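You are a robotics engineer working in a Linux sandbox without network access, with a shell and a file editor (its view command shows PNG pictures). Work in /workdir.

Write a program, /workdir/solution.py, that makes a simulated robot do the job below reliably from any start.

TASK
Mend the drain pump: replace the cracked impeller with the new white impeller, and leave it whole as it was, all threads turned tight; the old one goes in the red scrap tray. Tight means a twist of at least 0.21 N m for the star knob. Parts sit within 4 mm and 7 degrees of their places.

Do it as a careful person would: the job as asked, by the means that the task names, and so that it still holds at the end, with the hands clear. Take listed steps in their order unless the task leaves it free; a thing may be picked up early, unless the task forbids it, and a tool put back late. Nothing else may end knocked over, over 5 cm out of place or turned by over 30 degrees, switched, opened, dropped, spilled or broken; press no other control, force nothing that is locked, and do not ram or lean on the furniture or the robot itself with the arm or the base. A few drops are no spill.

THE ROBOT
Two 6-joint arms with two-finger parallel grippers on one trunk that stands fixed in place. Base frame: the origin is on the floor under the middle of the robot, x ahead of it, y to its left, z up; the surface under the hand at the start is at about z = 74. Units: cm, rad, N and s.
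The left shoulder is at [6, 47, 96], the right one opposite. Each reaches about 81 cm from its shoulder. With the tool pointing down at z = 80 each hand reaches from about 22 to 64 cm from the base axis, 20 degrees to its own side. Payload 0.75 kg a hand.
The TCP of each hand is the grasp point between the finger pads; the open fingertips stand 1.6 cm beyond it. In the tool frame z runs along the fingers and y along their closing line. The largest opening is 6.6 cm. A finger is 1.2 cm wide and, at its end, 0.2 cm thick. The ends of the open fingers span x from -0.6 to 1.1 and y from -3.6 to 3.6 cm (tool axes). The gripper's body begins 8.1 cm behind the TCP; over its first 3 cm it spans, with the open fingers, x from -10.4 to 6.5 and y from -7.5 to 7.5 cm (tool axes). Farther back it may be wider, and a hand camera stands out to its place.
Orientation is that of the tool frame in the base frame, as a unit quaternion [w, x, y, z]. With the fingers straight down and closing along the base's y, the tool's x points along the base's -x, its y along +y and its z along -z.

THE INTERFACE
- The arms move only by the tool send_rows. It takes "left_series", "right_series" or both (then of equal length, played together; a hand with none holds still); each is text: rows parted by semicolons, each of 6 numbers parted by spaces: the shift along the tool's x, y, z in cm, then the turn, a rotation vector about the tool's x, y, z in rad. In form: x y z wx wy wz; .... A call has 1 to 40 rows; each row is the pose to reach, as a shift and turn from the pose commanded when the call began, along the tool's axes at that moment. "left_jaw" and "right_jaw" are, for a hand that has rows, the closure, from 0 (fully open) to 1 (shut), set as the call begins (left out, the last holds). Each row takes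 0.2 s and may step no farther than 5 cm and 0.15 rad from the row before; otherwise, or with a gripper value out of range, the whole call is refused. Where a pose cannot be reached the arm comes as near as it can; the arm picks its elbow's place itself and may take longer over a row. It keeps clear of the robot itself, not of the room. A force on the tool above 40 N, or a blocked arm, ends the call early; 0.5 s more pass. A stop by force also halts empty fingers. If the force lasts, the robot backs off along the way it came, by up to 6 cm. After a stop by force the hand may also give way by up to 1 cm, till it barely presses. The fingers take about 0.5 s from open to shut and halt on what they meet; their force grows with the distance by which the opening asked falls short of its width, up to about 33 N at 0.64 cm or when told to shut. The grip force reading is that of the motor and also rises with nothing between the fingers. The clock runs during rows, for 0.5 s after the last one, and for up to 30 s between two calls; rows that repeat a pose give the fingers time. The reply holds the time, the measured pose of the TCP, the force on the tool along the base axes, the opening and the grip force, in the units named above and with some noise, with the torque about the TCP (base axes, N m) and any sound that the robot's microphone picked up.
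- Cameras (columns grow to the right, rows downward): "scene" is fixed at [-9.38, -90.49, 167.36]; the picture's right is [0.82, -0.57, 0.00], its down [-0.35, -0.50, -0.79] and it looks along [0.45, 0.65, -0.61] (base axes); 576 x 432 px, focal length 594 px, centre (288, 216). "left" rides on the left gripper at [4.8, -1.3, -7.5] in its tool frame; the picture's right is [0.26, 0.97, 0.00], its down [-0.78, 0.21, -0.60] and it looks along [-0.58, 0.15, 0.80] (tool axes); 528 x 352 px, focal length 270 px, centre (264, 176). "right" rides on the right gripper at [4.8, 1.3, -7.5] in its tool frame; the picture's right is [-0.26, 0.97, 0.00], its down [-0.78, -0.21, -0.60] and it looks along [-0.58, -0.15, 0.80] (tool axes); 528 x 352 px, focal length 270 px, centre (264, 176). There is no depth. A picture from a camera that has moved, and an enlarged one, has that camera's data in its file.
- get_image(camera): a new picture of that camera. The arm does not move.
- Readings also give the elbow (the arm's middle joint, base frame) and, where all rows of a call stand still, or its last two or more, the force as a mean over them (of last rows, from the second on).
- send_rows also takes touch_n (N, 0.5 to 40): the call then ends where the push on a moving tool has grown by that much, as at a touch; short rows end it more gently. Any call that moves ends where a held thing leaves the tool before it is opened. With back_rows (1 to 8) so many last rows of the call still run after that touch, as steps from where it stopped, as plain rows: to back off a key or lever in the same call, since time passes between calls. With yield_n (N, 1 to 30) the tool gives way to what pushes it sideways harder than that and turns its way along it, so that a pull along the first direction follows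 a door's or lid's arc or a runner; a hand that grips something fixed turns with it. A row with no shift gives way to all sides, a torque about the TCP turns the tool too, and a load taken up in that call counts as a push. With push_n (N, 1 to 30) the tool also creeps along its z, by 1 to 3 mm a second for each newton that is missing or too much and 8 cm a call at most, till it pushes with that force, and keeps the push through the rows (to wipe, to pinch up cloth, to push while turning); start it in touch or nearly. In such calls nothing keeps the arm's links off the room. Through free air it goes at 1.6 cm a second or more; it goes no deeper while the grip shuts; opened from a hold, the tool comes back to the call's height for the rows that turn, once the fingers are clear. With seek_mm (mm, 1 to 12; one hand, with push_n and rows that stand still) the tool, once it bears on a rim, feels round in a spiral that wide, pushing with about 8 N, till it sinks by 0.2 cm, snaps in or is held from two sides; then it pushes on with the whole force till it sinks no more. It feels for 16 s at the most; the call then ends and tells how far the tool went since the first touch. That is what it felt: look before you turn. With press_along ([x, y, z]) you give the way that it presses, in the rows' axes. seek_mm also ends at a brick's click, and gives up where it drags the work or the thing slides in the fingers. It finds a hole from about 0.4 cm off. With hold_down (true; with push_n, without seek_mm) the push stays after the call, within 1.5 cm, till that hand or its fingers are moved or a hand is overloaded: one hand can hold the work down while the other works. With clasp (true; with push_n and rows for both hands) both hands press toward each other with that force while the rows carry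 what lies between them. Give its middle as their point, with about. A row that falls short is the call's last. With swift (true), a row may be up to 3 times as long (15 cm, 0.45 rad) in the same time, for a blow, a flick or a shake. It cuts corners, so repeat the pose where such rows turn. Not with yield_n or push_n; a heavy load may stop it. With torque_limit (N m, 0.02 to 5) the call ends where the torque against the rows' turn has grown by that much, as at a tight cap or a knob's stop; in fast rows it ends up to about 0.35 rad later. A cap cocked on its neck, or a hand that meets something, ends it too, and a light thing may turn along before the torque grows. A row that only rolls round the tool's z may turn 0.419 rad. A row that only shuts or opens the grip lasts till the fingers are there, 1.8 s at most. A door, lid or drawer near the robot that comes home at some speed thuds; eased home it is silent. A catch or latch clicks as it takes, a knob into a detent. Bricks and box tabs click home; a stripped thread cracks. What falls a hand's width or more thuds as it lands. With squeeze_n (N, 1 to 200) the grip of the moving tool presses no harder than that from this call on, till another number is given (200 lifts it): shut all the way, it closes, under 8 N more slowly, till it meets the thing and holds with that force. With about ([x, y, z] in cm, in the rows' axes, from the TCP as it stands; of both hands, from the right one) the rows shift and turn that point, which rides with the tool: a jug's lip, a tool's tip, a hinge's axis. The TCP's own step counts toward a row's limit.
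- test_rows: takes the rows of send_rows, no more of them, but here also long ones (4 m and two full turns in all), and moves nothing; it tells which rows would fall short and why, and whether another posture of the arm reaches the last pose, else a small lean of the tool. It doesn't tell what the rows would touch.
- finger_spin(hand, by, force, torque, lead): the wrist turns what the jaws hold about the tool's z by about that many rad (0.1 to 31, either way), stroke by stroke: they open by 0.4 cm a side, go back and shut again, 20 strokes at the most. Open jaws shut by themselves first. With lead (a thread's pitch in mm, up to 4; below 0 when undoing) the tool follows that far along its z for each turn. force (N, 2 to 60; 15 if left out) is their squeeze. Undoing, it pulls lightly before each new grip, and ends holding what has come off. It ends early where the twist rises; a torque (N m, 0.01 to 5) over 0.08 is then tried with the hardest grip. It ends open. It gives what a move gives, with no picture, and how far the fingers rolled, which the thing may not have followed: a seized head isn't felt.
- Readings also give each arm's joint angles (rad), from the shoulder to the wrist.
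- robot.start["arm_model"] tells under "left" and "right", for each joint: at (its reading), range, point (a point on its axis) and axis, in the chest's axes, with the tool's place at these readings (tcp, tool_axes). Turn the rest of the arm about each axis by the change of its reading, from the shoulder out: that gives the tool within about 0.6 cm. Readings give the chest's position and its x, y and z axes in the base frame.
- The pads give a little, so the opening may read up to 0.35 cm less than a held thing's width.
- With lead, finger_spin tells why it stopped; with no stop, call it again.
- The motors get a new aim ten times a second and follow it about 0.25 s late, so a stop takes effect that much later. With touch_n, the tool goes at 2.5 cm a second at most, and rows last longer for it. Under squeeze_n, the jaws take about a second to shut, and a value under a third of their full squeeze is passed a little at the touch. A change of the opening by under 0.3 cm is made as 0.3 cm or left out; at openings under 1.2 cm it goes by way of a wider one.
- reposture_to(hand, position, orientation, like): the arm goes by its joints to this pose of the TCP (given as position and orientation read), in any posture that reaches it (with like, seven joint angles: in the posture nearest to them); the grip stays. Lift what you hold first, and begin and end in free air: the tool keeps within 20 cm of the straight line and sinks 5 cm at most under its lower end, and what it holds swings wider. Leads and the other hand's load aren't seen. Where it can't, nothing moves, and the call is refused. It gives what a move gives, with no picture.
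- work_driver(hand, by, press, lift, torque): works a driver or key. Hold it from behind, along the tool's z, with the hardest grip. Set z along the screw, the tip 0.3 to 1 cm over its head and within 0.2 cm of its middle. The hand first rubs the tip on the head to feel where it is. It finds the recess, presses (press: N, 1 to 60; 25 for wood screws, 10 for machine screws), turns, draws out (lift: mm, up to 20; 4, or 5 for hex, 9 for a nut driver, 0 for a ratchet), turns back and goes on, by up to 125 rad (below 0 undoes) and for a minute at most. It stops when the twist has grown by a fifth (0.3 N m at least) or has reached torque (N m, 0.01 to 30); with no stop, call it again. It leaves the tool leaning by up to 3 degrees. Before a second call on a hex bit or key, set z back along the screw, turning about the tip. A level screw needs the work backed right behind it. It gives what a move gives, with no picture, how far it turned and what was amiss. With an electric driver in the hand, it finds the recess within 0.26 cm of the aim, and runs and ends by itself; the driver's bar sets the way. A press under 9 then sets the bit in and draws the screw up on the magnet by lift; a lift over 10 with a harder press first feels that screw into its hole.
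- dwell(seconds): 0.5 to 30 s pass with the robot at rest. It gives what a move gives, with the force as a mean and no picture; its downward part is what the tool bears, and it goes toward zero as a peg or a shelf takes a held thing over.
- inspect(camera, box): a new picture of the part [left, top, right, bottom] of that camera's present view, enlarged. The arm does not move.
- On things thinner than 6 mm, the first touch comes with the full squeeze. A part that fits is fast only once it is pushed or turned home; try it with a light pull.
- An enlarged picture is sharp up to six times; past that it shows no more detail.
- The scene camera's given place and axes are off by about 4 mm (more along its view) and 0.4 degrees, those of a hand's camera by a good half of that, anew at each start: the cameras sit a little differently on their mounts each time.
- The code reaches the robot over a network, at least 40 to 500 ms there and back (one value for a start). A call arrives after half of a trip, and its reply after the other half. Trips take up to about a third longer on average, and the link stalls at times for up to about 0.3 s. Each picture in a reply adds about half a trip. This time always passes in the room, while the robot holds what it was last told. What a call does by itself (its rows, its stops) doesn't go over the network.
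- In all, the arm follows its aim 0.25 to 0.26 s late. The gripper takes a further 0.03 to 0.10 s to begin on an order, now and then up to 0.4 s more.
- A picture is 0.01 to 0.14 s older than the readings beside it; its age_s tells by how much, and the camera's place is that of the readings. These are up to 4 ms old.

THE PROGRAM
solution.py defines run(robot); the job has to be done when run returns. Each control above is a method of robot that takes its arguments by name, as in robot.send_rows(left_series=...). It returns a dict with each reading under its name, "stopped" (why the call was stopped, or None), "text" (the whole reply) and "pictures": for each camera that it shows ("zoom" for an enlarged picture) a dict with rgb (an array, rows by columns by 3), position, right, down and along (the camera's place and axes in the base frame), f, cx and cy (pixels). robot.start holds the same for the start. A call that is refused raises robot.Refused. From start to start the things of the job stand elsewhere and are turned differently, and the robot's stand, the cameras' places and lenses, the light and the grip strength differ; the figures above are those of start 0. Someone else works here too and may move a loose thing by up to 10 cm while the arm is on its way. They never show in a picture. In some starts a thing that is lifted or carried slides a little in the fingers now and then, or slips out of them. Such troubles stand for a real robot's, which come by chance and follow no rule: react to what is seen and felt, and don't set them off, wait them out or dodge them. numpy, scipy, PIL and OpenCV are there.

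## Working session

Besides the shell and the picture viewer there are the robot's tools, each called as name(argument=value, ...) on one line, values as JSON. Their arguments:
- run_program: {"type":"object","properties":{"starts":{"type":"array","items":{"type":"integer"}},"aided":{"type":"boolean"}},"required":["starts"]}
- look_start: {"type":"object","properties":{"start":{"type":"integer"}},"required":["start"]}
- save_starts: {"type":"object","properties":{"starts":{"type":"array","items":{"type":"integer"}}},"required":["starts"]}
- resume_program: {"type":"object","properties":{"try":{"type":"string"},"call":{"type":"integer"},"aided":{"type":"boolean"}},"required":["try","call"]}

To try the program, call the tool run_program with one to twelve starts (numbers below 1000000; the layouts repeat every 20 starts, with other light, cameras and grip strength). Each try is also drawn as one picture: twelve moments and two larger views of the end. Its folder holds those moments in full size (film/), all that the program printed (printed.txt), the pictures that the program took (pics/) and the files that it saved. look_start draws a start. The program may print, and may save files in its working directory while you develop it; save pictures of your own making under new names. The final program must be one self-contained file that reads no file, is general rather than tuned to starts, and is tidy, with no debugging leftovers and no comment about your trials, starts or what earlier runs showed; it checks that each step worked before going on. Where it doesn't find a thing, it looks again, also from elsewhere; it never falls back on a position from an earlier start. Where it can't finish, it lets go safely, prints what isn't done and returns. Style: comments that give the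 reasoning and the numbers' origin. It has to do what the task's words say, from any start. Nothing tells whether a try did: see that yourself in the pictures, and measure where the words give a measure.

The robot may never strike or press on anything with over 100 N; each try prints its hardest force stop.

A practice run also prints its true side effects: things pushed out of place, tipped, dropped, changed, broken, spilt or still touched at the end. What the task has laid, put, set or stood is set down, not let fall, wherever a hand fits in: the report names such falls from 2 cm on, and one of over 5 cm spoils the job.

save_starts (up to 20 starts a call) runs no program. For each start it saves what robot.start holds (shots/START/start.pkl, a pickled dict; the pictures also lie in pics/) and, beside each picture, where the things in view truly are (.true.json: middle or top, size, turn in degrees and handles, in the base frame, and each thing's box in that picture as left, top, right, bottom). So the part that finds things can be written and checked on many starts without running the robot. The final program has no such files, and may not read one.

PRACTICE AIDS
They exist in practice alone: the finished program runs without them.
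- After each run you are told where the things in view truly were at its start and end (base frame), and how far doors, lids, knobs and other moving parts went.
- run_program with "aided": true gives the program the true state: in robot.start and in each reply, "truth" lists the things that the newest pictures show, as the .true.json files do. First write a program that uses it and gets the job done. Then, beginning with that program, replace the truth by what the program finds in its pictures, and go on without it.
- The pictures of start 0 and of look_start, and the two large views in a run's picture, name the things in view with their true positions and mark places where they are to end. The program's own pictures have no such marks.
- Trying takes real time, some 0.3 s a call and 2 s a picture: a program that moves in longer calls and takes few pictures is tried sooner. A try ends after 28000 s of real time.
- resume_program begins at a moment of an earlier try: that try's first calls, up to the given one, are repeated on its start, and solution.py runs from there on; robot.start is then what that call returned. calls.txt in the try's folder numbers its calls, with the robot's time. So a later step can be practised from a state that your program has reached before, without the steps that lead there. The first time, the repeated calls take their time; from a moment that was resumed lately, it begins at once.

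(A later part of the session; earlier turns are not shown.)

```bash
cd /workdir && sed -n 1,440p src/e_job.py
```

```text
# ---------------------------------------------------------------------------
# The table: what is where, and how a part gets from one place to another.
# ---------------------------------------------------------------------------

TABLE_Z = 74.0
# Where a hand looks when a thing isn't where it was last seen: the table within reach.
SWEEP = [np.array([x, y]) for x in (30, 50) for y in (-50, -32, -14, 4, 22, 40)]
# Where the parts are best laid down, from the pump: in the middle of the right hand's reach,
# the first to come off the farthest away, so that none is carried over another, and nothing
# tall close to the pump, where the hands lean in for the impeller.
LAYBY = {KNOBS[0]: (4, -36), KNOBS[1]: (-4, -40), HOUSING: (-6, -26), GUARD: (0, -16),
         NEW: (8, -16), OLD: (0, 16)}


def is_red(rgb):
    """Red to pink; wood and the browned impeller have more green than blue."""
    red, green, blue = np.moveaxis(rgb.astype(float), -1, 0)
    return (red - green > 0.15 * red + 8) & (green - blue < 0.6 * (red - green))


def leaning(tip, heading, lean):
    """The tool pose with the fingertips' middle at `tip`, pointing along `heading` and down."""
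    return pose(tip, turn([0, 0, heading]) @ turn([0, -lean, 0]) @ DOWN) @ pose([-0.36, 0, -1.58])


def backed(tool, distance):
    return tool @ pose([0, 0, -distance])


class Table:
    def __init__(self, robot):
        self.right, self.left = Hand(robot, "right"), Hand(robot, "left")
        self.mounted = {part: part.seat for part in (OLD, GUARD, HOUSING, *KNOBS)}
        self.laybys = {}
        # Where to look first: ahead of the robot, to its right, to its left.
        self.last = {PUMP: np.array([48, -10]), NEW: np.array([50, -38])}
        self.tray = np.array([50, 15])
        self.attempt = 0

    # -- what is where

    def shape_of(self, part):
        """The pump's shape takes in what shows of the parts on it. A knob's lobes are left
        out, since it turns."""
        shape = part.shape
        if part is PUMP:
            for other, where in self.mounted.items():
                if other in KNOBS:
                    shape += KNOB_STEM.at(where)
                elif other is HOUSING or HOUSING not in self.mounted:
                    shape += other.shape.at(where)
        return shape

    def where(self, hand, part):
        if part in self.mounted:
            return hand.where(PUMP.name) @ self.mounted[part]
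        return hand.where(part.name)

    def off_seat(self, hand, part):
        """How far a held or mounted part is from its seat, in the pump's axes."""
        where = inverse(hand.where(PUMP.name)) @ hand.held() if hand.part is part else self.mounted[part]
        return inverse(part.seat) @ where

    def sits(self, hand, part, height):
        """Whether a part is on its seat, or up to `height` over it, to 0.3 cm and 5 degrees."""
        off = self.off_seat(hand, part)
        askew = max(tilt_of(off), abs(wrap(yaw_of(off), part.period)) * (part in (GUARD, HOUSING)))
        return norm(off[:2, 3]) < 0.3 and off[2, 3] < height + 0.3 and askew < 0.09

    def on_table(self, hand, place):
        return np.r_[place[:2], hand.where(PUMP.name)[2, 3] if PUMP.name in hand.things else TABLE_Z]

    def see(self, hand, part):
        """One picture: of what the hand holds, of the part, and of the pump if it sits on that."""
        view = hand.look()
        if hand.part is not None and not self.see_hold(hand, view):
            raise Setback(f"the {hand.part.name} doesn't show in the fingers")
        base = PUMP if part in self.mounted else part
        if not hand.observe(view, base.name, self.shape_of(base), hand.load()):
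            raise Setback(f"the {base.name} isn't where it was")
        shows = part not in self.mounted or self.see_mounted(hand, view, part)
        self.last[part] = self.where(hand, part)[:2, 3]
        if not shows:
            if part is GUARD:       # nothing holds it there, so it has to be looked for
                del self.mounted[part]
            raise Setback(f"the {part.name} doesn't show on the pump")
        return view

    def see_mounted(self, hand, view, part):
        """Measures how a part sits on the pump. It is on its stud, shaft or ring, but it may
        be turned, and it may stand higher."""
        pump = inverse(hand.camera()) @ hand.where(PUMP.name)
        last = self.mounted.pop(part)
        others = [(self.shape_of(PUMP), pump)]
        yaws = (0,) if part is HOUSING else np.arange(0, part.period - 0.01, np.pi / 12)
        starts = [pump @ standing(part.seat[:3, 3] + up * UP, yaw_of(last) + yaw)
                  for yaw in yaws for up in np.arange(0, part.entry + 0.1, 0.3)]
        starts.sort(key=lambda start: -view.likeness(part.shape, start, others))
        fit = max((view.fit(part.shape, start, [0.06, 0.06, 0.4, 0.02, 0.02, 0.15], others)
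                   for start in starts[:3]), key=Fit.merit)
        self.mounted[part] = inverse(pump) @ fit.where if fit.share >= SEEN else last
        return fit.share >= SEEN

    def see_hold(self, hand, view):
        """Measures how the held part lies in the fingers, and tells whether it shows there.
        Its axis runs midway between them, but it may have slid or swung."""
        part, tool = hand.part, hand.tool_in_camera()
        spread = [0.2, 0.2, 0.2, 0.05, 0.05, 0.08]
        fit = view.fit(part.shape, hand.hold, spread)
        held = inverse(tool) @ hand.hold
        held[1, 3] = held[1, 2] * (held[:3, 2] @ held[:3, 3])
        # An undisturbed hold mostly scores over 0.78. The second search is for a hard knock.
        for enough, slide, swings in ((0.78, 1.0, np.arange(-3, 4) / 10), (0.6, 1.6, np.arange(-16, 17) / 10)):
            if fit.share < enough:
                shifts = square(np.arange(-slide, slide + 0.01, 0.1))[:, [0, 2, 1]] @ tool[:3, :3].T
                starts = likeliest([view.best_shift(part.shape, tool @ nudge([0, 0, 0, 0, swing, 0]) @ held
                                                    @ standing([0, 0, 0], spin), shifts)
                                    for swing in swings for spin in np.arange(-3, 4) / 10], 6)
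                fit = max([fit] + [view.fit(part.shape, start, spread) for start in starts], key=Fit.merit)
        if fit.share >= SEEN:
            hand.hold = fit.where
        return fit.share >= SEEN

    def vantages(self, hand, near):
        """Looks at `near`, then at the table from there outward, then at all of it again
        from other sides. Yields each picture with the place that it is aimed at."""
        self.park(self.left if hand is self.right else self.right)
        places = [place for place in SWEEP if norm(place - hand.shoulder[:2]) < 70]
        for twist in (0, 1.3):
            for place in [near] + sorted(places, key=lambda place: norm(place - near[:2])):
                place = self.on_table(hand, place)
                self.travel(hand, hand.facing(place, 32, twist), None if hand.part else OPEN)
                yield hand.look(), place

    def find(self, hand, part):
        """Finds a thing on the table, the board or the pump, and makes sure from close by."""
        for view, place in self.vantages(hand, self.last[part]):
            guesses = [self.spot(hand, view, part, place, 14)]
            if part is not PUMP and norm(hand.where(PUMP.name)[:3, 3] - place) < 12:
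                guesses.append(self.spot(hand, view, part, carry(hand.where(PUMP.name), (FLANGE_Z + 0.6) * UP), 5))
            if any(guess is not None and self.confirm(hand, part, guess) for guess in guesses):
                self.last[part] = hand.where(part.name)[:2, 3]
                return hand.where(part.name)
        raise Setback(f"the {part.name} is nowhere to be seen")

    def confirm(self, hand, part, guess):
        """Looks at a likely match from close by, and notes the part if it is there."""
        corners = carry(guess, part.shape.corners())
        place = np.r_[corners.mean(0)[:2], corners[:, 2].min() - 0.4]
        self.travel(hand, hand.facing(place, 24))
        view = hand.look()
        where = self.spot(hand, view, part, place, 4)
        if where is None:
            return False
        if part is PUMP:
            where = standing(self.on_table(hand, where[:3, 3]), yaw_of(where))
            hand.note(part.name, where, [2, 2, 0.05, 0.001, 0.001, 0.1])
        else:
            hand.note(part.name, where, [0.7, 0.7, 0.7, 0.1, 0.1, 0.2])
        return hand.observe(view, part.name, self.shape_of(part))

    def around(self, hand, part):
        """The shapes and poses of all known things but this one."""
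        return [(self.shape_of(other), hand.where(other.name)) for other in PARTS
                if other.name in hand.things and other not in (part, hand.part, *self.mounted)]

    def distance(self, hand, part, points):
        """How far each point is from all known things but this one."""
        return np.min([np.full(len(points), np.inf)] + [shape.distance(carry(inverse(where), points))
                                                        for shape, where in self.around(hand, part)], 0)

    def spot(self, hand, view, part, place, radius):
        """The pose of the best match near this place that has the part's hue and isn't in or
        behind a known thing. Unless it plainly stands upright, all ways to lie are tried."""
        shape, camera = self.shape_of(part), hand.camera()
        others = [(other, inverse(camera) @ where) for other, where in self.around(hand, part)]
        # What is known and stands higher would only distract the search.
        bodies = [carry(where, solid.corners) for other, where in others for solid in other.solids]
        clear = view.without([body for body in bodies if carry(camera, body)[:, 2].max() > place[2] + 1.2])

        def refine(start):
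            return view.fit(shape, start, [0.7, 0.7, 0.7, 0.1, 0.1, 0.2], others, (5, 4, 2.5, 1.5, 1, 1))

        def is_likely(fit):
            where = camera @ fit.where
            if part is PUMP and HOUSING not in self.mounted and where[:3, 0] @ hand.where(PUMP.name)[:3, 0] < 0:
                return False    # without the outlet, its two ends look much alike
            return (fit.share > SEEN + 0.08 and fit.count > 40 and part.has_its_hue(view, fit.where)
                    and np.mean(self.distance(hand, part, carry(where, part.shape.corners())) < -0.4) < 0.1)

        def score(fit):
            """The ends of a lying guard look alike, so the way it was last seen to point counts too."""
            before = hand.where(part.name)[:2, 2] if part.name in hand.things else np.zeros(2)
            return fit.share + 0.1 * (camera @ fit.where)[:2, 2] @ before

        # On the pump a part may also be propped up. With so many more poses to choose from,
        # such a match has to be clearly the better one.
        ways = [(0, 0, 0)] + [(tilt, spin, 0) for tilt, spin, *_ in part.lies]
        if place[2] > TABLE_Z + 4:
            ways += [(tilt, spin, 0.1) for tilt in (0.5, 1) for spin in np.arange(0, part.period - 0.01, np.pi / 6)]
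        found = []
        for tilt, spin, handicap in ways:
            starts = clear.search(shape, camera, place + 0.4 * UP, radius, part.postures(tilt, spin),
                                  count=3 if radius > 5 else 6)
            fits = [refine(start) for start in starts]
            if fits and part is HOUSING:    # its round body matches at any turn, so all turns are tried
                turns = [max(fits, key=Fit.merit).where @ standing([0, 0, 0], yaw) for yaw in np.arange(0, 6.2, 0.13)]
                fits.append(refine(max(turns, key=lambda where: view.likeness(shape, where, others))))
            for fit in sorted(filter(is_likely, fits), key=score if tilt else Fit.merit)[-1:]:
                if tilt == 0 and fit.share > 0.77:
                    return camera @ fit.where
                found.append((score(fit) - handicap, camera @ fit.where))
        return likeliest(found, 1)[0] if found else None

    def find_tray(self):
        """The tray is a red patch of 13 by 11 cm; the fingers or the impeller may hide half of it."""
        hand, steps, near = self.left, np.arange(-22, 22, 0.25), np.arange(-9, 9.1, 0.25)
        patches = [(np.abs(square(near) @ turn([0, 0, yaw])) < [6.5, 5.5, 1]).all(1).reshape(len(near), -1)
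                   for yaw in np.arange(0, np.pi, 0.13)]
        for view, place in self.vantages(hand, self.tray):
            points = carry(inverse(hand.camera()), square(steps) + place + 1.3 * UP)
            spots = view.project(points)
            votes = np.where(is_red(lookup(view.rgb, spots)), 1.0, -1.0) * view.usable(spots)
            for shape, where in hand.load():
                votes[shape.at(where).hides(np.zeros(3), points)] = 0
            scores = np.max([cv2.filter2D(votes.reshape(len(steps), -1), -1, patch / patch.sum(),
                                          borderType=cv2.BORDER_CONSTANT) for patch in patches], 0).ravel()
            if scores.max() > 0.5:
                self.tray = place + square(steps)[scores > scores.max() - 0.01].mean(0)
                return
        raise Setback("the red tray is nowhere to be seen")

    def bare_place(self, part, wish, allowed):
        """The place nearest to `wish` where the table shows no edge of anything."""
        hand = self.right
        wish = self.on_table(hand, wish)
        patch = square(np.arange(-1, 1.001, 0.025)) * [*part.room, 0]
        for twist in (0, 1.3, -1.3):
            self.travel(hand, hand.facing(wish, 38, twist), None if hand.part else OPEN)
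            view, world = hand.look(), inverse(hand.camera())
            for place in sorted(square(np.arange(-9, 10, 1.5)) + wish, key=lambda place: norm(place - wish)):
                spots = view.project(carry(world, patch + place))
                edges = norm(lookup(view.edge_field(1.0), spots)) > 0.45
                if allowed(place) and view.usable(spots).all() and edges.mean() < 0.002:
                    return place
        raise Setback(f"there is no room for the {part.name}")

    def layby(self, part):
        """A bare place for a part, so far from the pump that the gripper's body clears it."""
        if part not in self.laybys:
            pump = self.right.where(PUMP.name)[:2, 3]
            self.laybys[part] = self.bare_place(part, pump + LAYBY[part],
                                                lambda place: place[0] > NEAR_X + 1.5 and norm(place[:2] - pump) > 15.5)
        return self.laybys[part]

    # -- taking and setting down

    def travel(self, hand, goal, jaw=None):
        """Up, across and down. The housing's inlet and the knobs on the pump stand 11.9 cm
        high and all else under 8.3. On the way the arm may sag by 1 cm and a part may slide by
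        as much, hence 2.5 cm to spare; any higher would only lengthen a fall."""
        here = hand.tool()
        route = np.linspace(here[:2, 3], goal[:2, 3], 30)
        clear = 11.9 + 2.5 + 1.6
        if hand.part is not None:
            tall = [self.where(self.right, part)[:2, 3] for part in (HOUSING, *KNOBS) if part in self.mounted]
            clear = hand.part.grip + 2.5 + (11.9 if any(norm(route - top).min() < 5.2 for top in tall) else 8.3)
        height = self.on_table(hand, route[0])[2] + clear
        if norm(route[-1] - route[0]) > 2:
            if here[2, 3] < height - 0.5:
                hand.move(shifted(here, (height - here[2, 3]) * UP), speed=1.5)
            if goal[2, 3] < height - 0.5:
                hand.move(shifted(goal, (height - goal[2, 3]) * UP), jaw)
        hand.move(goal, jaw, speed=3)

    def park(self, hand):
        """Ahead of its shoulder, out of the other hand's way."""
        goal = hand.pointing(hand.shoulder * [0, 0.85, 0] + [34, 0, 100])
        if norm(goal[:3, 3] - hand.tool()[:3, 3]) > 3:
            self.travel(hand, goal)

    def grip_pose(self, hand, part, up=0.0, twist=0.0):
        """Along the part's axis, the fingers on two lobes, two vanes' ends, or in line with the
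        housing's ears; of these ways the one nearest to `twist` from the wrist's middle."""
        where = self.where(hand, part)
        place, yaw = carry(where, [0, 0, part.grip + up]), yaw_of(where)
        wish = hand.bearing(place) + twist
        across = np.pi / 6 if part in KNOBS else 0
        wish += wrap(yaw + across - wish, min(part.period, np.pi))
        if tilt_of(where) < 0.15:
            return hand.pointing(place, wish) @ off_trunk(place)
        return pose(place, where[:3, :3] @ turn([0, 0, wish - yaw]) @ DOWN)

    def reach(self, hand, part, twist=0.0):
        """Brings the open fingers round a part, looking on the way."""
        self.travel(hand, self.grip_pose(hand, part, 7, twist), part.opening)
        for up in (2.8, 0):
            self.see(hand, part)
            hand.settle(self.grip_pose(hand, part, up, twist), speed=1.0, tries=3)
        if norm(hand.tool()[:3, 3] - self.grip_pose(hand, part, 0, twist)[:3, 3]) > 0.6:
            raise Setback(f"the fingers don't get round the {part.name}")

    def take(self, hand, part, width=None):
        """Shuts the fingers on a part, and from then on keeps track of it in them."""
        hand.shut(part, width=width)
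        hand.part, hand.hold = part, inverse(hand.camera()) @ self.where(hand, part)
        self.mounted.pop(part, None)
        if not self.see_hold(hand, hand.look()):
            raise Setback(f"the {part.name} doesn't show in the fingers")

    def is_free(self, hand, part, tool):
        """Whether the open hand can come to this pose and touch nothing but the part."""
        points, berth = gripper_points(part.opening)
        points = np.stack([carry(backed(tool, back), points) for back in (0, 3, 7)])
        room = np.minimum(points[..., 2] - self.on_table(hand, tool[:3, 3])[2] + 0.2,
                          self.distance(hand, part, points.reshape(-1, 3)).reshape(3, -1))
        return (room > berth).all() and hand.reaches(tool) and hand.reaches(backed(tool, 7))

    def take_fallen(self, hand, part):
        """Grips a fallen part across its axis. The tool leans toward the part's top, so that
        by leaning the other way it can turn the part up by about a quarter turn."""
        where = hand.where(part.name)
        tilt, _, height, width = min(part.lies, key=lambda lie: abs(lie[0] - tilt_of(where)))
        if tilt == np.pi:
            headings = np.arctan2(*where[1::-1, 0]) + np.arange(0, 6.2, np.pi / 2 if part in (OLD, NEW) else 0.4)
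        else:
            headings = [np.arctan2(*-where[1::-1, 2])]
        # The camera's side of the gripper is the shorter, so it can lean farther down than the other.
        # A tip to one side helps to keep the gripper's body off the pump.
        ways = [(abs(lean - wish) + 5 * abs(side),
                 leaning(carry(where, height * UP), heading + flip, sign * lean) @ nudge([0, 0, 0.7, side, 0, 0]))
                for heading in headings for flip, sign, wish in ((np.pi, -1, 0.6), (0, 1, 0.8))
                for lean in np.arange(-0.7, 0.81, 0.1) for side in (0, 0.3, -0.3)]
        tool = next((tool for _, tool in sorted(ways, key=lambda way: way[0]) if self.is_free(hand, part, tool)), None)
        if tool is None:
            raise Setback(f"the fingers can't get at the fallen {part.name}")
        grip = inverse(where) @ tool
        self.travel(hand, backed(tool, 7), part.opening)
        for back in (3, 0):
            self.see(hand, part)
            hand.settle(backed(hand.where(part.name) @ grip, back), speed=1.0, tries=3)
        self.take(hand, part, width)

    def fetch(self, hand, part):
        """Picks a part up from wherever it is. One that has fallen over or lies close to the trunk
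        is first stood on a bare place, in two goes if it is upside down; scrap needs none of that.
        A peg of the board may be in a finger's way, so each attempt takes the next pair of vanes."""
        for _ in range(5):
            where = self.find(hand, part)
            upright = tilt_of(where) < 0.7
            place = None if part is OLD or upright and where[0, 3] > NEAR_X else self.layby(part)
            if upright:
                self.reach(hand, part, self.attempt % 2 * np.pi / 2 * (part is NEW))
                self.take(hand, part)
            else:
                self.take_fallen(hand, part)
            if place is None:
                return
            self.set_down(hand, place)
        raise Setback(f"the {part.name} doesn't stay upright")

    def release(self, hand, up=4.5):
        """Opens, rises, and notes the part where it was let go."""
        part, where = hand.part, hand.held()
        hand.note(part.name, where, [0.3, 0.3, 0.2, 0.03, 0.03, 0.1])
        self.last[part] = where[:2, 3]
        hand.move(hand.tool(), push=0 * UP)
        hand.open(part.opening)
        hand.move(shifted(hand.tool(), up * UP), speed=1.0)

    def laying(self, hand, place):
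        """The held part's pose on this place, as nearly upright as the tool can lean for."""
        part, hold = hand.part, inverse(hand.tool_in_camera()) @ hand.hold
        if tilt_of(DOWN @ hold[:3, :3]) < 0.45:
            return standing(place, yaw_of(hand.held()))
        tools = [leaning(place, hand.bearing(place) + twist, lean)
                 for twist in (0.9, -0.9, 1.4, -1.4, 0.5, -0.5, 2.2, -2.2) for lean in np.arange(-0.95, 0.96, 0.05)]
        for tool in sorted(tools, key=lambda tool: round(tilt_of(tool @ hold), 3)):
            where = tool @ hold
            if tilt_of(where) < 0.1:
                where = standing(where[:3, 3], yaw_of(where))
            corners = carry(where, part.shape.corners())
            where = shifted(where, place - [*corners.mean(0)[:2], corners[:, 2].min()])
            if self.is_free(hand, part, shifted(hand.bringing(where), 0.4 * UP)):
                return where
        raise Setback(f"the {part.name} can't be laid down the way it is held")

    def set_down(self, hand, place):
        """A part that doesn't show in the fingers goes down the way it was last seen there."""
        part = hand.part
        for _ in range(3):
            goal = self.laying(hand, place)
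            self.travel(hand, hand.bringing(shifted(goal, 1.5 * UP)))
            self.see_hold(hand, hand.look())
            if tilt_of(inverse(goal) @ hand.held()) < 0.3:
                break
        hand.move(hand.bringing(shifted(goal, -0.1 * UP)), speed=0.3, push=-2 * UP)
        if hand.held()[2, 3] > goal[2, 3] + 0.7:
            del self.laybys[part]
            raise Setback(f"something is under the {part.name}")
        self.release(hand)

    def leave_on_pump(self, hand):
        part = hand.part
        self.mounted[part] = part.seat @ self.off_seat(hand, part)
        self.release(hand)


# ---------------------------------------------------------------------------
# The job. Each step starts from what is known, so it can be begun again after a setback.
# ---------------------------------------------------------------------------

# Near full stretch the arms jitter by several mm, so the pump is mended nearer the robot, about
# 44 cm from the right shoulder and still in the left hand's reach, and then put back.
BENCH = np.array([36.0, -15.0])
STROKE = 4 * np.pi / 3          # four lobes, so that the next grip meets lobes again; the wrist has 6.1 rad
LEAD = 0.1 * STROKE / (2 * np.pi)       # what a stroke makes of the thread's 1 mm pitch
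TIGHT = 0.35                    # N m: the 0.21 asked for, and three times the reading's noise
ATTEMPTS = 10


class Job(Table):
    def __init__(self, robot):
        super().__init__(robot)
        self.home, self.unscrewed, self.snapped = None, set(), False

    def steps(self):
        """The leaflet's order, first backwards."""
        return [("finding the pump", self.find_pump),
                ("bringing the pump within easy reach", self.fetch_pump),
                *((f"taking off the {part.name}", partial(self.take_off, part))
                  for part in (*KNOBS, HOUSING, GUARD)),
                ("scrapping the cracked impeller", self.scrap),
                ("fitting the white impeller", self.fit_impeller),
                ("fitting the lint guard", partial(self.put_on, GUARD)),
                ("fitting the housing", self.fit_housing),
                *((f"screwing on the {knob.name}", partial(self.screw_on, knob)) for knob in KNOBS),
                ("putting the pump back", self.return_pump)]
```

```bash
cd /workdir && sed -n 440,880p src/e_job.py
```

```text
                ("putting the pump back", self.return_pump)]

    # -- the pump

    def find_pump(self):
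        for hand in (self.left, self.right):
            hand.resync()
        self.find(self.right, PUMP)
        self.survey()

    def face_pump(self, distance=22, twist=0.0, lean=0.0):
        top = self.right.where(PUMP.name)[:3, 3] + 5 * UP
        self.travel(self.right, self.right.facing(top, distance, twist, lean), OPEN)

    def survey(self):
        """Pictures of the pump from several sides tell the arm's own errors."""
        for side in ((27, 0, 0.1), (24, 1, 0), (24, -1, 0), (22, 0.2, 0.45)):
            self.face_pump(*side)
            self.see(self.right, PUMP)

    def slide_pump(self, goal):
        """The pump weighs about 9 N, more than a hand's payload, so it stays on the table: the
        hand bears 6 N of it by the inlet and slides it."""
        hand = self.right
        start = hand.where(PUMP.name)
        if norm(start[:2, 3] - goal[:2, 3]) < 1.5 and abs(wrap(yaw_of(start) - yaw_of(goal))) < 0.1:
            return
        far = max(start, goal, key=lambda where: norm(where[:3, 3] - hand.shoulder))
        heading = hand.bearing(far[:3, 3])
        heading += wrap(yaw_of(far) + np.pi / 2 - heading, np.pi)   # the fingers clear of the knobs
        grip = inverse(far) @ hand.pointing(carry(far, PUMP.grip * UP), heading)
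        self.travel(hand, backed(start @ grip, 6), PUMP.opening)
        for up in (2.8, 0):
            self.see(hand, PUMP)
            hand.settle(backed(hand.where(PUMP.name) @ grip, up), speed=1.0, tries=3)
        hand.shut(PUMP)
        if self.home is None:
            self.home = hand.where(PUMP.name)
        hand.part, hand.hold = PUMP, inverse(hand.camera()) @ hand.where(PUMP.name)
        hand.move(hand.tool(), push=6 * UP)
        aim = goal
        for _ in range(4):      # the arm gives under the drag, so the later moves aim beyond
            hand.move(hand.bringing(aim), speed=0.8, push=6 * UP)
            miss = (goal[:3, 3] - hand.held()[:3, 3]) * [1, 1, 0]
            if norm(miss) < 0.3:
                break
            aim = shifted(goal, np.clip(miss, -0.7, 0.7))
        self.release_pump()
        self.see(hand, PUMP)
        if norm(hand.where(PUMP.name)[:2, 3] - goal[:2, 3]) > 2:
            raise Setback("the pump didn't slide all the way")

    def release_pump(self):
        hand = self.right
        hand.move(hand.tool(), push=0 * UP)
        where = standing(self.on_table(hand, hand.held()[:3, 3]), yaw_of(hand.held()))
        hand.note(PUMP.name, where, [1, 1, 0.05, 0.001, 0.001, 0.1])
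        hand.open(PUMP.opening)
        hand.move(backed(hand.tool(), 6), speed=1.0)

    def fetch_pump(self):
        if PUMP not in self.laybys:
            self.laybys[PUMP] = self.bare_place(PUMP, BENCH, lambda place: norm(place[:2] - BENCH) < 5)
        self.slide_pump(standing(self.laybys[PUMP], yaw_of(self.right.where(PUMP.name))))
        self.survey()

    def return_pump(self):
        if self.home is not None:
            self.slide_pump(self.home)
        self.park(self.right)

    # -- taking it apart

    def regrip(self, knob, sense):
        """Opens, rolls back, and sets the fingers on two lobes for a stroke this way round."""
        hand = self.right
        if hand.gap < knob.opening - 0.3:
            hand.move(hand.tool(), push=0 * UP)
            back = wrap(yaw_of(hand.tool() @ pose(axes=DOWN)) - hand.bearing(hand.tool()[:3, 3]))
            hand.roll(back - sense * STROKE / 2, knob.opening, wait=3)
        hand.loosen(PUMP.name, [0.05, 0.05, 0, 0, 0, 0.01])
        self.see(hand, knob)
        hand.settle(self.grip_pose(hand, knob, 0, sense * STROKE / 2), within=0.12, speed=1.0)
        return self.off_seat(hand, knob)[2, 3]

    def unscrew(self, knob):
        """Two strokes more than the thread is long. Only a knob that is screwed down needs a
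        hard grip; a light one lets it slide in the fingers instead of dragging the pump about.
        A knob that merely stands on its stud jams when turned this way, but lifts off."""
        hand = self.right
        self.reach(hand, knob, -STROKE / 2)
        height = np.clip(self.off_seat(hand, knob)[2, 3], 0, knob.rest)
        for stroke in range(round((knob.rest - height) / LEAD) + 2):
            if stroke:
                height = self.regrip(knob, -1)
            if stroke == 0 and height < knob.rest / 2:
                hand.shut(knob, 200)
                hand.roll(-STROKE)
            else:
                hand.shut(knob, 10)
                if hand.roll(-STROKE, step=0.3, torque_limit=0.15):
                    height = self.regrip(knob, 0)
                    break
        if height < knob.rest - 0.22:
            raise Setback(f"the {knob.name} hasn't risen off its thread")
        self.unscrewed.add(knob)

    def take_off(self, part):
        hand = self.right
        if part not in self.mounted:
            where = self.find(hand, part)
            if tilt_of(where) < 0.15 and norm(where[:2, 3] - self.layby(part)[:2]) < 2:
                return
            self.fetch(hand, part)
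            return self.set_down(hand, self.layby(part))
        place = self.layby(part)
        if part in KNOBS and part not in self.unscrewed:
            self.unscrew(part)
        else:
            self.reach(hand, part)
        self.take(hand, part)
        # A short lift first shows whether it is free.
        tool = hand.tool()
        hand.move(shifted(tool, 1.0 * UP), speed=0.4)
        self.see(hand, PUMP)
        if self.off_seat(hand, part)[2, 3] < part.rest + 0.3:
            hand.move(tool, speed=0.4)
            self.unscrewed.discard(part)
            raise Setback(f"the {part.name} doesn't come off")
        hand.move(shifted(tool, (part.entry + 2) * UP), speed=0.5)
        self.set_down(hand, place)
        self.see(hand, part)

    def pull_impeller(self):
        """The impeller sits tighter than the motor is heavy, so the right hand's open fingers
        hold the flange down from one side while the left hand pulls from the other. Both lean,
        which keeps the grippers' bodies apart."""
        right, left = self.right, self.left
        pump = right.where(PUMP.name)
        left.note(PUMP.name, pump, [0.7, 0.7, 0.05, 0.001, 0.001, 0.03])
        for heading, lean, roll, distance in ((-1.05, 0.45, 0, 14), (-0.5, 0.6, 0.9, 11),
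                                              (-1.65, 0.5, -0.9, 11), (-np.pi / 2, np.pi / 4, 0, 10)):
            tool = leaning(left.where(PUMP.name)[:3, 3] + 4 * UP, heading, lean) @ standing([0, 0, 0], roll)
            left.move(backed(tool, distance), OPEN)
            self.see(left, PUMP)
        self.see(left, OLD)

        def pinch(back):
            where = self.where(left, OLD)
            heading = wrap(yaw_of(where), OLD.period) - np.pi / 2
            tip = where[:3, 3] + turn([0, 0, heading]) @ [0.4, 0, 0.85]
            return backed(leaning(tip, heading, np.pi / 4), back)

        def straddle(up):
            where = right.where(PUMP.name)
            heading = wrap(yaw_of(where), np.pi) + np.pi / 2
            tip = where[:3, 3] + turn([0, 0, heading]) @ [-1.2, 0, FLANGE_Z + 0.45 + up]
            return leaning(tip, heading, 0.96)

        left.move(pinch(12), 4.6)
        right.move(backed(straddle(5), 6), 6.0)
        right.move(straddle(3.5), speed=2)
        for up in (2.2, 1.0):
            self.see(right, PUMP)
            right.settle(straddle(up), tries=3, speed=2)
        for force in (5, 26):
            right.move(straddle(0), speed=0.3, push=-force * UP)
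        for back in (6, 3, 0):
            left.settle(pinch(back), tries=3, speed=2)
            if back:
                self.see(left, OLD)
        self.take(left, OLD)
        tool, left.heard = left.tool(), ""
        for force in range(6, 37, 3):
            left.move(tool, speed=0.3, push=force * UP)
            if "pop" in left.heard or left.tool()[2, 3] > tool[2, 3] + 0.6:
                break
        else:
            raise Setback("the cracked impeller doesn't come off")
        left.move(shifted(tool, 4 * UP), speed=0.6)
        left.move(shifted(tool, [0, 12, 4]))
        right.move(straddle(0), push=0 * UP)
        right.move(straddle(3), speed=1.0)
        right.move(backed(straddle(5), 6))

    def scrap(self):
        right, left = self.right, self.left
        if OLD in self.mounted or left.part is OLD:
            self.find_tray()
        else:
            if norm(self.last[OLD] - left.shoulder[:2]) > 60:   # the right hand passes it on
                place = self.layby(OLD)
                self.fetch(right, OLD)
                self.set_down(right, place)
            if self.is_scrapped():
                return
            self.fetch(left, OLD)
        if OLD in self.mounted:
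            self.pull_impeller()
        self.see_hold(left, left.look())
        # The impeller goes down level, but for a lean over 0.6 rad the gripper's body would land first.
        lean = min(np.arccos(abs((inverse(left.tool_in_camera()) @ left.hold)[2, 2])), 0.6)

        def goal(up):
            tool = left.pointing(self.tray + 3 * UP, lean=lean)
            body = carry(tool @ inverse(left.tool()) @ left.held(), np.vstack([ring(1.9, 0), ring(1.9, 1.7)]))
            return shifted(tool, self.tray + (0.4 + up) * UP - [*body.mean(0)[:2], body[:, 2].min()])

        self.travel(left, goal(5))
        view = left.look()
        self.see_hold(left, view)
        if is_red(view.colours(carry(inverse(left.camera()), ring(4, 0.4) + self.tray))).mean() < 0.6:
            raise Setback("the red tray isn't where it was")
        left.move(goal(0), speed=0.5, push=-1 * UP)
        self.release(left, 6)
        if not self.is_scrapped():
            raise Setback("the cracked impeller isn't in the tray")

    def is_scrapped(self):
        where = self.find(self.left, OLD)
        self.find_tray()
        return norm(where[:2, 3] - self.tray[:2]) < 4.5

    # -- putting it together

    def lower_onto_pump(self, part):
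        """Lines the held part up over its seat, with the part and the pump in one picture,
        and lowers it until it rests there."""
        hand = self.right
        yaw = yaw_of(self.off_seat(hand, part))
        yaw += hand.bearing(hand.where(PUMP.name)[:3, 3]) - hand.bearing(hand.tool()[:3, 3])
        seat = part.seat @ standing([0, 0, 0], yaw - wrap(yaw, part.period))

        def goal(up):
            return hand.bringing(hand.where(PUMP.name) @ shifted(seat, up * UP))

        self.travel(hand, goal(5.5))
        self.see(hand, PUMP)
        if tilt_of(hand.held()) > 0.35:
            raise Setback(f"the {part.name} has swung in the fingers")
        hand.settle(goal(part.entry + 2), tries=2, speed=1.0)
        self.see(hand, PUMP)
        blocked = 0
        for look in range(10):
            hand.settle(goal(part.entry + 0.4), within=0.07, speed=0.5)
            self.see(hand, PUMP)
            if norm(self.off_seat(hand, part)[:2, 3]) < 0.08 + 0.01 * look:
                # The arm presses with 14 N for each cm that it is held up, so it first goes
                # only a little way in.
                for up in sorted({max(part.entry - 0.7, part.rest), part.rest}, reverse=True):
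                    hand.move(goal(up), speed=0.3, push=-3 * UP)
                    self.see(hand, PUMP)
                    if not self.sits(hand, part, up - 0.05):
                        break
                else:
                    return
                blocked += 1
                if blocked == 3:
                    break
        hand.move(goal(part.entry + 2), speed=0.5)
        raise Setback(f"the {part.name} doesn't go down onto its seat")

    def fit_impeller(self):
        """It is home once it has snapped onto the shaft, or is seen to have sunk the last 2 mm."""
        hand = self.right
        if NEW not in self.mounted:
            self.fetch(hand, NEW)
            self.lower_onto_pump(NEW)
        elif not self.snapped:
            self.reach(hand, NEW)
            self.take(hand, NEW)
        if not self.snapped:
            tool, hand.heard = hand.tool(), ""
            try:
                for force in (10, 18, 26, 32, 38):
                    if "snap" not in hand.heard:
                        hand.move(tool, speed=0.3, push=-force * UP)
            finally:
                self.snapped = "snap" in hand.heard
            self.see(hand, PUMP)
            self.snapped |= self.off_seat(hand, NEW)[2, 3] < 0.08
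            self.leave_on_pump(hand)
        self.see(hand, NEW)
        if not self.snapped:
            raise Setback("the white impeller hasn't snapped home")

    def put_on(self, part):
        hand = self.right
        if part not in self.mounted:
            self.fetch(hand, part)
        else:
            self.reach(hand, part)
            self.take(hand, part)
        self.lower_onto_pump(part)
        self.leave_on_pump(hand)
        self.see(hand, part)
        if not self.sits(hand, part, 0):
            raise Setback(f"the {part.name} doesn't sit right")

    def fit_housing(self):
        """A setback with the housing may have left it lying on the pump, or upset the guard."""
        hand = self.right
        if self.attempt and HOUSING not in self.mounted:
            if norm(self.find(hand, HOUSING)[:2, 3] - hand.where(PUMP.name)[:2, 3]) < 12:
                self.take_off(HOUSING)
            if GUARD in self.mounted:
                self.face_pump()
                self.see(hand, GUARD)
            if GUARD not in self.mounted or not self.sits(hand, GUARD, 0):
                self.put_on(GUARD)
        self.put_on(HOUSING)

    def screw_on(self, knob):
        hand = self.right
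        self.unscrewed.discard(knob)
        if knob in self.mounted:
            self.reach(hand, knob, STROKE / 2)
        else:
            self.fetch(hand, knob)
            self.lower_onto_pump(knob)
            self.mounted[knob], hand.part = knob.seat @ self.off_seat(hand, knob), None
            hand.roll(STROKE / 2)       # so that the thread holds it before the fingers let go
        for stroke in range(16):
            height = self.regrip(knob, 1)
            if stroke > 4 and height > knob.rest - 0.15:
                break
            hand.shut(knob, 8 if height > 0.25 else 20)
            hand.move(hand.tool(), push=-3 * UP)
            if hand.roll(STROKE, step=0.3, torque_limit=0.15) and self.tighten(knob):
                hand.move(hand.tool(), push=0 * UP)
                hand.open(knob.opening)
                self.see(hand, knob)
                if self.sits(hand, knob, 0):
                    return hand.move(shifted(hand.tool(), 4.5 * UP), speed=1.0)
                break
        # It doesn't run down, so it is taken off and started afresh.
        hand.move(hand.tool(), push=0 * UP)
        hand.open(knob.opening)
        self.take_off(knob)
        raise Setback(f"the {knob.name} doesn't run down its stud")

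    def tighten(self, knob):
        """Small steps, of about 0.03 N m each, until the twist reads TIGHT more than it does
        with empty fingers. Pressing down keeps the pump from turning along."""
        hand, idle = self.right, []
        self.regrip(knob, 1)
        hand.roll(-0.12)
        for _ in range(4):
            hand.roll(0.03)
            idle.append(hand.twist)
        friction, twists = max(np.mean(idle), 0.05), [0]
        hand.shut(knob, 200)
        hand.move(hand.tool(), push=-10 * UP)
        for _ in range(45):
            hand.roll(0.03)
            twists.append(hand.twist - friction)
            if np.mean(twists[-2:]) > TIGHT:
                print(f"The {knob.name} is tight at {np.mean(twists[-2:]):.2f} N m.")
                return True
        return False

    # -- after a setback

    def free_hands(self):
        """Takes all force off, and lets go of whatever can stay where it is. Gives the part
        that has slipped out, if any."""
        lost = None
        for hand in (self.left, self.right):
            hand.resync()
            part = hand.part
            if part is PUMP:
                hand.part = None if hand.has_lost() else PUMP
                self.release_pump()
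            elif part is None or hand.has_lost():
                if part is not None:
                    lost, self.last[part] = part, hand.held()[:2, 3]
                hand.open(min(hand.gap + 1.2, OPEN))
            elif self.sits(hand, part, part.rest):
                self.leave_on_pump(hand)
        return lost

    def recover(self):
        """Empties the right hand, and looks afresh at the pump and at what may have dropped
        back onto it. The left hand may keep the cracked impeller."""
        hand, lost = self.right, self.free_hands()
        self.park(self.left)
        if hand.part is not None:
            self.set_down(hand, self.layby(hand.part))
        if PUMP.name not in hand.things:
            return
        self.face_pump()
        view = hand.look()
        # Anything may lie on the flange now, so the room over it is left out.
        over = carry(inverse(hand.camera()) @ hand.where(PUMP.name), np.vstack([ring(4, FLANGE_Z), ring(3, 12)]))
        if not hand.observe(view.without([over]), PUMP.name, self.shape_of(PUMP), drift=1.5):
            self.find(hand, PUMP)
            view = self.see(hand, PUMP)
        if lost and norm(self.last[lost] - (hand.where(PUMP.name) @ lost.seat)[:2, 3]) < 3:
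            self.mounted[lost] = shifted(lost.seat, lost.rest * UP)
            if not self.see_mounted(hand, view, lost):
                del self.mounted[lost]

    def let_go(self):
        """Lowers whatever is still held until it touches, and takes both hands away."""
        self.free_hands()
        for hand in (self.left, self.right):
            if hand.part is not None:
                where = hand.held()
                place = self.laybys.get(hand.part, self.on_table(hand, where[:3, 3]))
                self.travel(hand, hand.bringing(pose(place + 2 * UP, where[:3, :3])))
                with suppress(Setback):
                    hand.move(hand.bringing(pose(place, where[:3, :3])), speed=0.3)
                self.release(hand)
            self.park(hand)


def run(robot):
    job = Job(robot)
    steps = job.steps()
    while steps and job.attempt < ATTEMPTS:
        name, step = steps[0]
        try:
            if job.attempt:
                job.recover()
            step()
        except (Setback, robot.Refused) as trouble:
            print(f"Setback in {name}: {trouble}.")
            job.attempt += 1
        else:
            steps, job.attempt = steps[1:], 0
    if steps:
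        with suppress(Setback, robot.Refused):
            job.let_go()
        print("Not done: " + "; ".join(name for name, _ in steps) + ".")
    else:
        print("The pump is mended.")
```

```bash
cd /workdir && cat t6.py; echo ------; cat t7.py; echo ------; cat t8.py; echo -----; cat off.py; echo ----; cat mk.sh; echo ----; cat devtail.py; ls runs | tail -40
```

```text
exec(open('t7.py').read().split('if len(sys.argv)<2')[0])
D={(d[0],d[1]):d for d in pickle.load(open('ways0.pkl','rb'))+pickle.load(open('ways1.pkl','rb'))}
E=lambda r:(r[2]-0.5)*r[3]
rat=[]
for (run,n),d in D.items():
    if d[4]>15:
        R=[r for r in d[5] if r[2]>0.58 and r[4]]
        rat.append((round(max([E(r) for r in R if tilt_of(r[5])<0.3] or [0])/max([E(r) for r in R if abs(np.degrees(tilt_of(r[5]))-d[4])<20]),2),d[2],d[4]))
print(sorted(rat)[-6:])
ims=[]
for run,k,n,name,place,c,t in cases:
    if t>15 or (run,n) not in D or place[2]>78: continue
    res=D[run,n][5]; best=max([r[2] for r in res if r[0]==0] or [0])
    if best>0.78 or name not in('lint guard','white impeller'): continue
    job=restore(k); H,v=at(job,run,n); part=BYNAME[name]; job.mounted.pop(part,None); H.part=None
    shape,camera=part.shape,H.camera(); ref=lambda s,W=(5,4,2.5,1.5,1,1):v.fit(shape,s,[0.7,0.7,0.7,0.1,0.1,0.2],(),W)
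    b=max((ref(s) for s in v.search(shape,camera,place+0.4*UP,4,part.postures(0,0),count=6)),key=Fit.merit)
    b2=ref(max((b.where@standing([0,0,0],y) for y in np.arange(0,part.period,0.065)),key=lambda w:v.likeness(shape,w)),(2.5,1.5,1,1))
    S=v.search(shape,camera,place+0.4*UP,1.5,[standing([0,0,0],y) for y in np.arange(0,part.period,0.09)],count=10)
    b3=max((ref(s,(2.5,1.5,1,1)) for s in S),key=Fit.merit)
    print(run,n,name,*['%.2f %s |'%(f.share,ps(camera@f.where)) for f in (b,b2,b3)],sorted([(round(E(r)),round(np.degrees(tilt_of(r[5])))) for r in res if r[0]>0])[-1:])
------
exec(open('off.py').read())
import re,sys,os
cases=[]
for lg in sorted(glob.glob('runs/0[3-5]*/log.txt')):
    run=lg.split('/')[1]; L=open(lg).read().split('\n'); ck=None
    for i,l in enumerate(L):
        if l.startswith('CKPT'): ck='runs/%s/ck_%s.pkl'%(run,l.split()[1])
        m=re.match(r'\s+#(\d+) spot ([a-z ]+) \[([^\]]+)\]',l)
        if m and m[2]!='pump' and i+2<len(L) and re.match(r'\s+#%s . obs'%m[1],L[i+1]) and 'truth' in L[i+2]:
            place=np.array(m[3].split(),float)
            T=[(np.array(eval(c)),float(t)) for c,t in re.findall(r'(\[[^\]]+\]) y\S+ t(\d+)',L[i+2])]
            if not T: continue
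            c,t=min(T,key=lambda e:norm(e[0][:2]-place[:2]))
            k=ck or next(iter(sorted(glob.glob('runs/%s/ck_*.pkl'%run),key=os.path.getmtime)),None)
            if k and norm(c[:2]-place[:2])<4: cases.append((run,k,int(m[1]),m[2],place,c,t))
up=[c for c in cases if c[6]<15 and c[0]>='048']; fall=[c for c in cases if c[6]>=15]
cases=fall+up[::1]
if len(sys.argv)<2: print(len(up),len(fall)); sys.exit()
out=[]
for run,k,n,name,place,c,t in cases[int(sys.argv[1])::2]:
    try:
        job=restore(k); H,v=at(job,run,n); part=BYNAME[name]; job.mounted.pop(part,None); H.part=None
    except Exception as e: continue
    shape,camera=part.shape,H.camera()
    others=[(o,inverse(camera)@w) for o,w in job.around(H,part)]
    bodies=[carry(w,s.corners) for o,w in others for s in o.solids]
    clear=v.without([b for b in bodies if carry(camera,b)[:,2].max()>place[2]+1.2]); res=[]
    ways=[(0,0)]+[l[:2] for l in part.lies]+([(a,s) for a in (0.5,1) for s in np.arange(0,part.period-0.01,np.pi/6)] if place[2]>78 else [])
    for w,(tilt,spin) in enumerate(ways):
        for s in clear.search(shape,camera,place+0.4*UP,4,part.postures(tilt,spin),count=6):
            f=v.fit(shape,s,[0.7,0.7,0.7,0.1,0.1,0.2],others,(5,4,2.5,1.5,1,1))
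            if f.share>0.45 and f.count>30: res.append((tilt,w>len(part.lies),f.share,f.count,part.has_its_hue(v,f.where),camera@f.where))
    out.append((run,n,name,c,t,res))
pickle.dump(out,open('ways%s.pkl'%sys.argv[1],'wb'))
------
exec(open('off.py').read())
D=pickle.load(open('ways0.pkl','rb'))+pickle.load(open('ways1.pkl','rb'))
def ev(score,verbose=False):
    bad=[0,0]
    for run,n,name,c,t,res in D:
        R=[r for r in res if r[2]>0.58 and r[3]>40 and r[4]]
        if not R: ok=False; b=None
        else:
            b=max(R,key=score); ok=abs(np.degrees(tilt_of(b[5]))-t)<20
        if not ok:
            bad[t>=15]+=1
            if verbose:
                G=[r for r in res if abs(np.degrees(tilt_of(r[5]))-t)<20]; g=max(G,key=score) if G else None
                print(run,n,name,t,b and '%.2f/%d t%.0f'%(b[2],b[3],np.degrees(tilt_of(b[5]))),'| right:',g and '%.2f/%d %s'%g[2:5])
    return bad
print(len(D),'share',ev(lambda r:r[2]-0.1*r[1]))
for tau in (0.3,0.4,0.5,0.55,0.6):
    print(tau,[ev(lambda r:(r[2]-tau-0.05*r[1])*r[3]**p) for p in (1,0.5,0.25)])
ev(lambda r:(r[2]-0.5-0.05*r[1])*r[3]**0.5,True)
-----
# offline replay of pictures with a checkpoint's state
__name__='m'
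exec(open('/workdir/o1.py').read()); _src=open('/workdir/dev.py').read(); exec(_src[_src.index('def overlay'):_src.index('def shiftsearch')])
import time
BYNAME={p.name:p for p in PARTS}
class Upk(pickle.Unpickler):
    def persistent_load(s,i): return None if i=='robot' else BYNAME[i]
def restore(path):
    n,d,hs=Upk(open(path,'rb')).load(); job=Job.__new__(Job); job.__dict__.update(d)
    for k,h in hs.items():
        H=Hand.__new__(Hand); H.__dict__.update(h); setattr(job,k,H)
    return job
def pics(run):
    calls=[l.split() for l in open(f'runs/{run}/calls.txt')]
    n=[int(c[0]) for c in calls if c and c[0].isdigit() and c[-1] in('get_image','inspect')]
    fs=sorted((f for f in glob.glob(f'runs/{run}/pics/*.png') if not f.split('/')[-1].startswith('000')),key=lambda f:int(f.split('/')[-1].split('_')[0]))
    return dict(zip(n[::-1],fs[::-1]))
def at(job,run,n,gap=6.6):
    f=pics(run)[n]; H=job.left if 'left' in f else job.right; r=fake(run); v=View(loadpic(f))
    mount=inverse(H.forward(np.array(r.start[H.side+'_joint angles'])[JOINTS]))@View(r.start['pictures'][H.side]).given
    H.joints=np.array(r.start[H.side+'_joint angles'])[JOINTS]
    H.joints=H.backward(v.given@inverse(mount)); H.gap=gap; v=v.without([carry(H.tool_in_camera(),c) for c in finger_solids(gap)])
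    return H,v
def ps(M): return None if M is None else '%s y%.1f t%.1f'%(M[:3,3],np.degrees(yaw_of(M)),np.degrees(tilt_of(M)))
----
#!/bin/bash
# mk.sh 'args of devrun' [extra.py] : builds a development solution.py
cd /workdir; (cat src/[a-e]_*.py devtail.py $2; [ -z "$2" ] && echo "def run(robot): devrun(robot,$1)") > solution.py; python3 -m py_compile solution.py
----

# ---- dev helpers
import pickle, time, traceback
np.set_printoptions(precision=2,suppress=True,linewidth=200)
LOGF=open('log.txt','w'); SNAP=True; VERB=True
def log(*a): print(*a,file=LOGF,flush=True)
def overlay(v,items,S=1):
    im=cv2.resize((255*(v.rgb/255.)**0.7).astype(np.uint8),None,fx=S,fy=S,interpolation=cv2.INTER_CUBIC)
    for k,(sh,w) in enumerate(items):
        P,T=v.outline(sh,w,[it for j,it in enumerate(items) if j!=k],spacing=4)
        if not len(P): continue
        sp,n=v.spots_and_normals(w,P,T); d,s=v.nearest_edges(sp,n,1)
        for u,dd,ss in zip(sp,d,s):
            col=(0,255,0) if abs(dd)<1.2 and ss>0.3 else (255,0,0)
            cv2.circle(im,tuple(np.round((u*S-0.5)*16).astype(int)),10,col,-1,cv2.LINE_AA,4)
    return im
def snap(name,v,items=()):
    if SNAP: cv2.imwrite('d%04d_%s.jpg'%(SPY.n,name.replace(' ','')),overlay(v,items)[...,::-1])
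class Spy:
    def __init__(s,r):
        global SPY
        s._r=r; s.start=r.start; s.Refused=r.Refused; s.n=0; s.truth={}; SPY=s
    def __getattr__(s,k):
        f=getattr(s._r,k)
        def g(**a):
            s.n+=1; r=f(**a)
            if r.get('truth'): s.truth=r['truth']
            r={x:y for x,y in r.items() if x!='truth'}
            std=('stops so far','time','left_','right_','chest','right joints','left joints','truth')
            extra=[l for l in r['text'].split('\n') if not l.startswith(std) and l!='taken' and 'of its own' not in l]
            if extra: log('   !!#%d'%s.n,k,{x:y for x,y in a.items() if 'series' not in x},'|'.join(extra))
            return r
        return g
def tr(*names):
    out=['%s %s y%s t%s'%(t['name'].split()[-1],t.get('centre'),t['yaw'],t.get('tilt')) for t in SPY.truth if any(n in t['name'] for n in names)]
    if out: log('      truth',' | '.join(out))
def ps(M): return '%s y%.1f t%.1f'%(M[:3,3],np.degrees(yaw_of(M)),np.degrees(tilt_of(M)))
def st(H,name):
    log('   #%d'%SPY.n,H.side[0],name,'t',H.reply['time'],H.tool()[:3,3],'gap',H.gap,'F',H.force,'M',H.reply[H.side+'_moment'],'q6 %.3f'%H.joints[5])
def after(cls,name,post):
    f=getattr(cls,name)
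    def g(s,*a,**k):
        try: r=f(s,*a,**k)
        except Setback as e:
            if name in('see','see_hold') and not getattr(e,'shown',0): e.shown=1; log('   FAIL',name,e,'share %.2f'%LAST['fit'].share,LAST['fit'].count); snap('fail',LAST['view'],[(LAST['shape'],LAST['fit'].where)])
            raise
        post(s,r,*a,**k); return r
    setattr(cls,name,g)
LAST={}
def _fit(v,r,shape,*a,**k): LAST.update(fit=r,view=v,shape=shape); LAST.setdefault('all',[]).append(r)
after(View,'fit',_fit)
ATTEMPTS=8
def _best():
    f=max(LAST.pop('all',[LAST['fit']]),key=Fit.merit); return '%.2f/%d'%(f.share,f.count)
def _obs(H,r,view,name,shape,others=(),drift=0):
    log('   #%d'%SPY.n,H.side[0],'obs',name,r,_best(),ps(H.where(name)))
after(Hand,'observe',_obs)
after(Table,'see_mounted',lambda J,r,H,v,p: log('      mounted',p.name,r,_best(),ps(inverse(p.seat)@J.mounted[p])))
def _hold(J,r,H,v):
    t=inverse(H.tool_in_camera())@H.hold; log('   #%d'%SPY.n,'hold',H.part.name,r,_best(),ps(pose(axes=DOWN)@t))
    if not r: snap('failhold',v,H.load())
after(Table,'see_hold',_hold)
def _see(J,v,H,p,*a,**k):
    b=PUMP if p in J.mounted else p; w=inverse(H.camera()); items=[(J.shape_of(b),w@H.where(b.name))]+H.load()
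    if p in J.mounted: items.append((Shape([],p.shape.marks),w@J.where(H,p))) if p in KNOBS else None
    snap(p.name,v,items)
    if H.part is not None and b is PUMP: log('      over seat',ps(inverse(H.where('pump')@H.part.seat)@H.camera()@H.hold))
after(Table,'see',_see)
def _spot(J,r,H,v,p,place,radius):
    log('   #%d'%SPY.n,'spot',p.name,place,[(round(float(f.share),2),f.count) for f in sorted(LAST.pop('all',[]),key=Fit.merit)[::-1][:6]],None if r is None else ps(r)); snap('spot'+p.name,v,[] if r is None else [(J.shape_of(p),inverse(H.camera())@r)])
after(Table,'spot',_spot)
after(Table,'bare_place',lambda J,r,p,*a: log('   #%d'%SPY.n,'bare',p.name,r))
after(Table,'find_tray',lambda J,r,*a: log('   #%d'%SPY.n,'tray',J.tray))
after(Hand,'shut',lambda H,r,*a,**k: st(H,'shut'))
after(Hand,'roll',lambda H,r,a,*b,**k: st(H,'roll %.2f %s'%(a,r)) if H.gap<3.8 or abs(a)<0.05 else None)
after(Hand,'move',lambda H,r,g,*a,**k: st(H,'push %s goal %s'%(k['push'],g[:3,3])) if k.get('push') is not None and np.any(k['push']) else None)
after(Hand,'settle',lambda H,r,g,*a,**k: log('   #%d'%SPY.n,'settled',(H.tool()-g)[:3,3]*10,'mm') if VERB else None)
BYNAME={p.name:p for p in PARTS}
class Pk(pickle.Pickler):
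    def persistent_id(s,o):
        if isinstance(o,Part): return o.name
        if isinstance(o,Spy): return 'robot'
class Upk(pickle.Unpickler):
    def persistent_load(s,i): return SPY if i=='robot' else BYNAME[i]
def ckpt(job,name):
    d={k:v for k,v in job.__dict__.items() if k not in('left','right')}
    hs={k:{a:b for a,b in getattr(job,k).__dict__.items() if a!='reply'} for k in('left','right')}
    Pk(open('ck_%s.pkl'%name,'wb')).dump((SPY.n,d,hs)); log('CKPT',name,SPY.n)
def restore(path):
    n,d,hs=Upk(open(path,'rb')).load(); job=Job.__new__(Job); job.__dict__.update(d); SPY.n=n
    job.__dict__.setdefault("unscrewed",set())
    for k,h in hs.items():
        h.setdefault("gripped",h["gap"])
        H=Hand.__new__(Hand); H.__dict__.update(h); H.reply=SPY.start; H.read(SPY.start) if k+'_moment' in SPY.start else None; setattr(job,k,H)
    return job
_print=print
def print(*a,**k):
    if 'file' in k: return _print(*a,**k)
    _print('#%d'%SPY.n,*a); log('>>>>',*a)
def devrun(robot,ck=None,first=0,last=99):
    robot=Spy(robot); job=restore('/workdir/runs/%s/ck_%s.pkl'%(ck,first)) if ck else Job(robot)
    steps=job.steps(); i=int(str(first).split('_')[0])
    while i<len(steps) and i<=last and job.attempt<ATTEMPTS:
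        name,step=steps[i]
        log('=== STEP',i,name,'attempt',job.attempt,'cpu %.0f'%time.process_time())
        try:
            if job.attempt: job.recover(); log('--- recovered',[p.name for p in job.mounted])
            step()
        except (Setback,robot.Refused) as e:
            print('Setback in',name,':',e); log('     at',' > '.join('%s:%d'%(f.name,f.lineno) for f in traceback.extract_tb(e.__traceback__) if f.name not in('g','devrun')))
            job.attempt+=1; ckpt(job,'%d_%d'%(i,job.attempt)); tr('')
        except Exception as e:
            print('XXXX',traceback.format_exc()); tr(''); return
        else:
            job.attempt=0; i+=1; tr('motor','knob','housing','guard','impeller'); ckpt(job,i)
    if job.attempt:
        print('GIVING UP'); job.let_go()
    else: print('done up to',i,'cpu %.0f'%time.process_time())
after(Table,'find',lambda J,r,H,p: tr(p.name.split()[-1]))
041_start17
042_start17
043_start17
044_start17
045_start17
046_start17
047_start17
048_start10
048_start14
048_start17
048_start21
048_start22
048_start24
048_start26
048_start27
048_start29
048_start3
048_start5
048_start8
049_start3
050_start3
051_start3
052_start5
053_start5
054_start5
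055_start5
056_start5
057_start5
058_start30
058_start31
058_start32
058_start33
058_start35
058_start36
058_start37
058_start38
058_start39
058_start40
058_start43
058_start45
```

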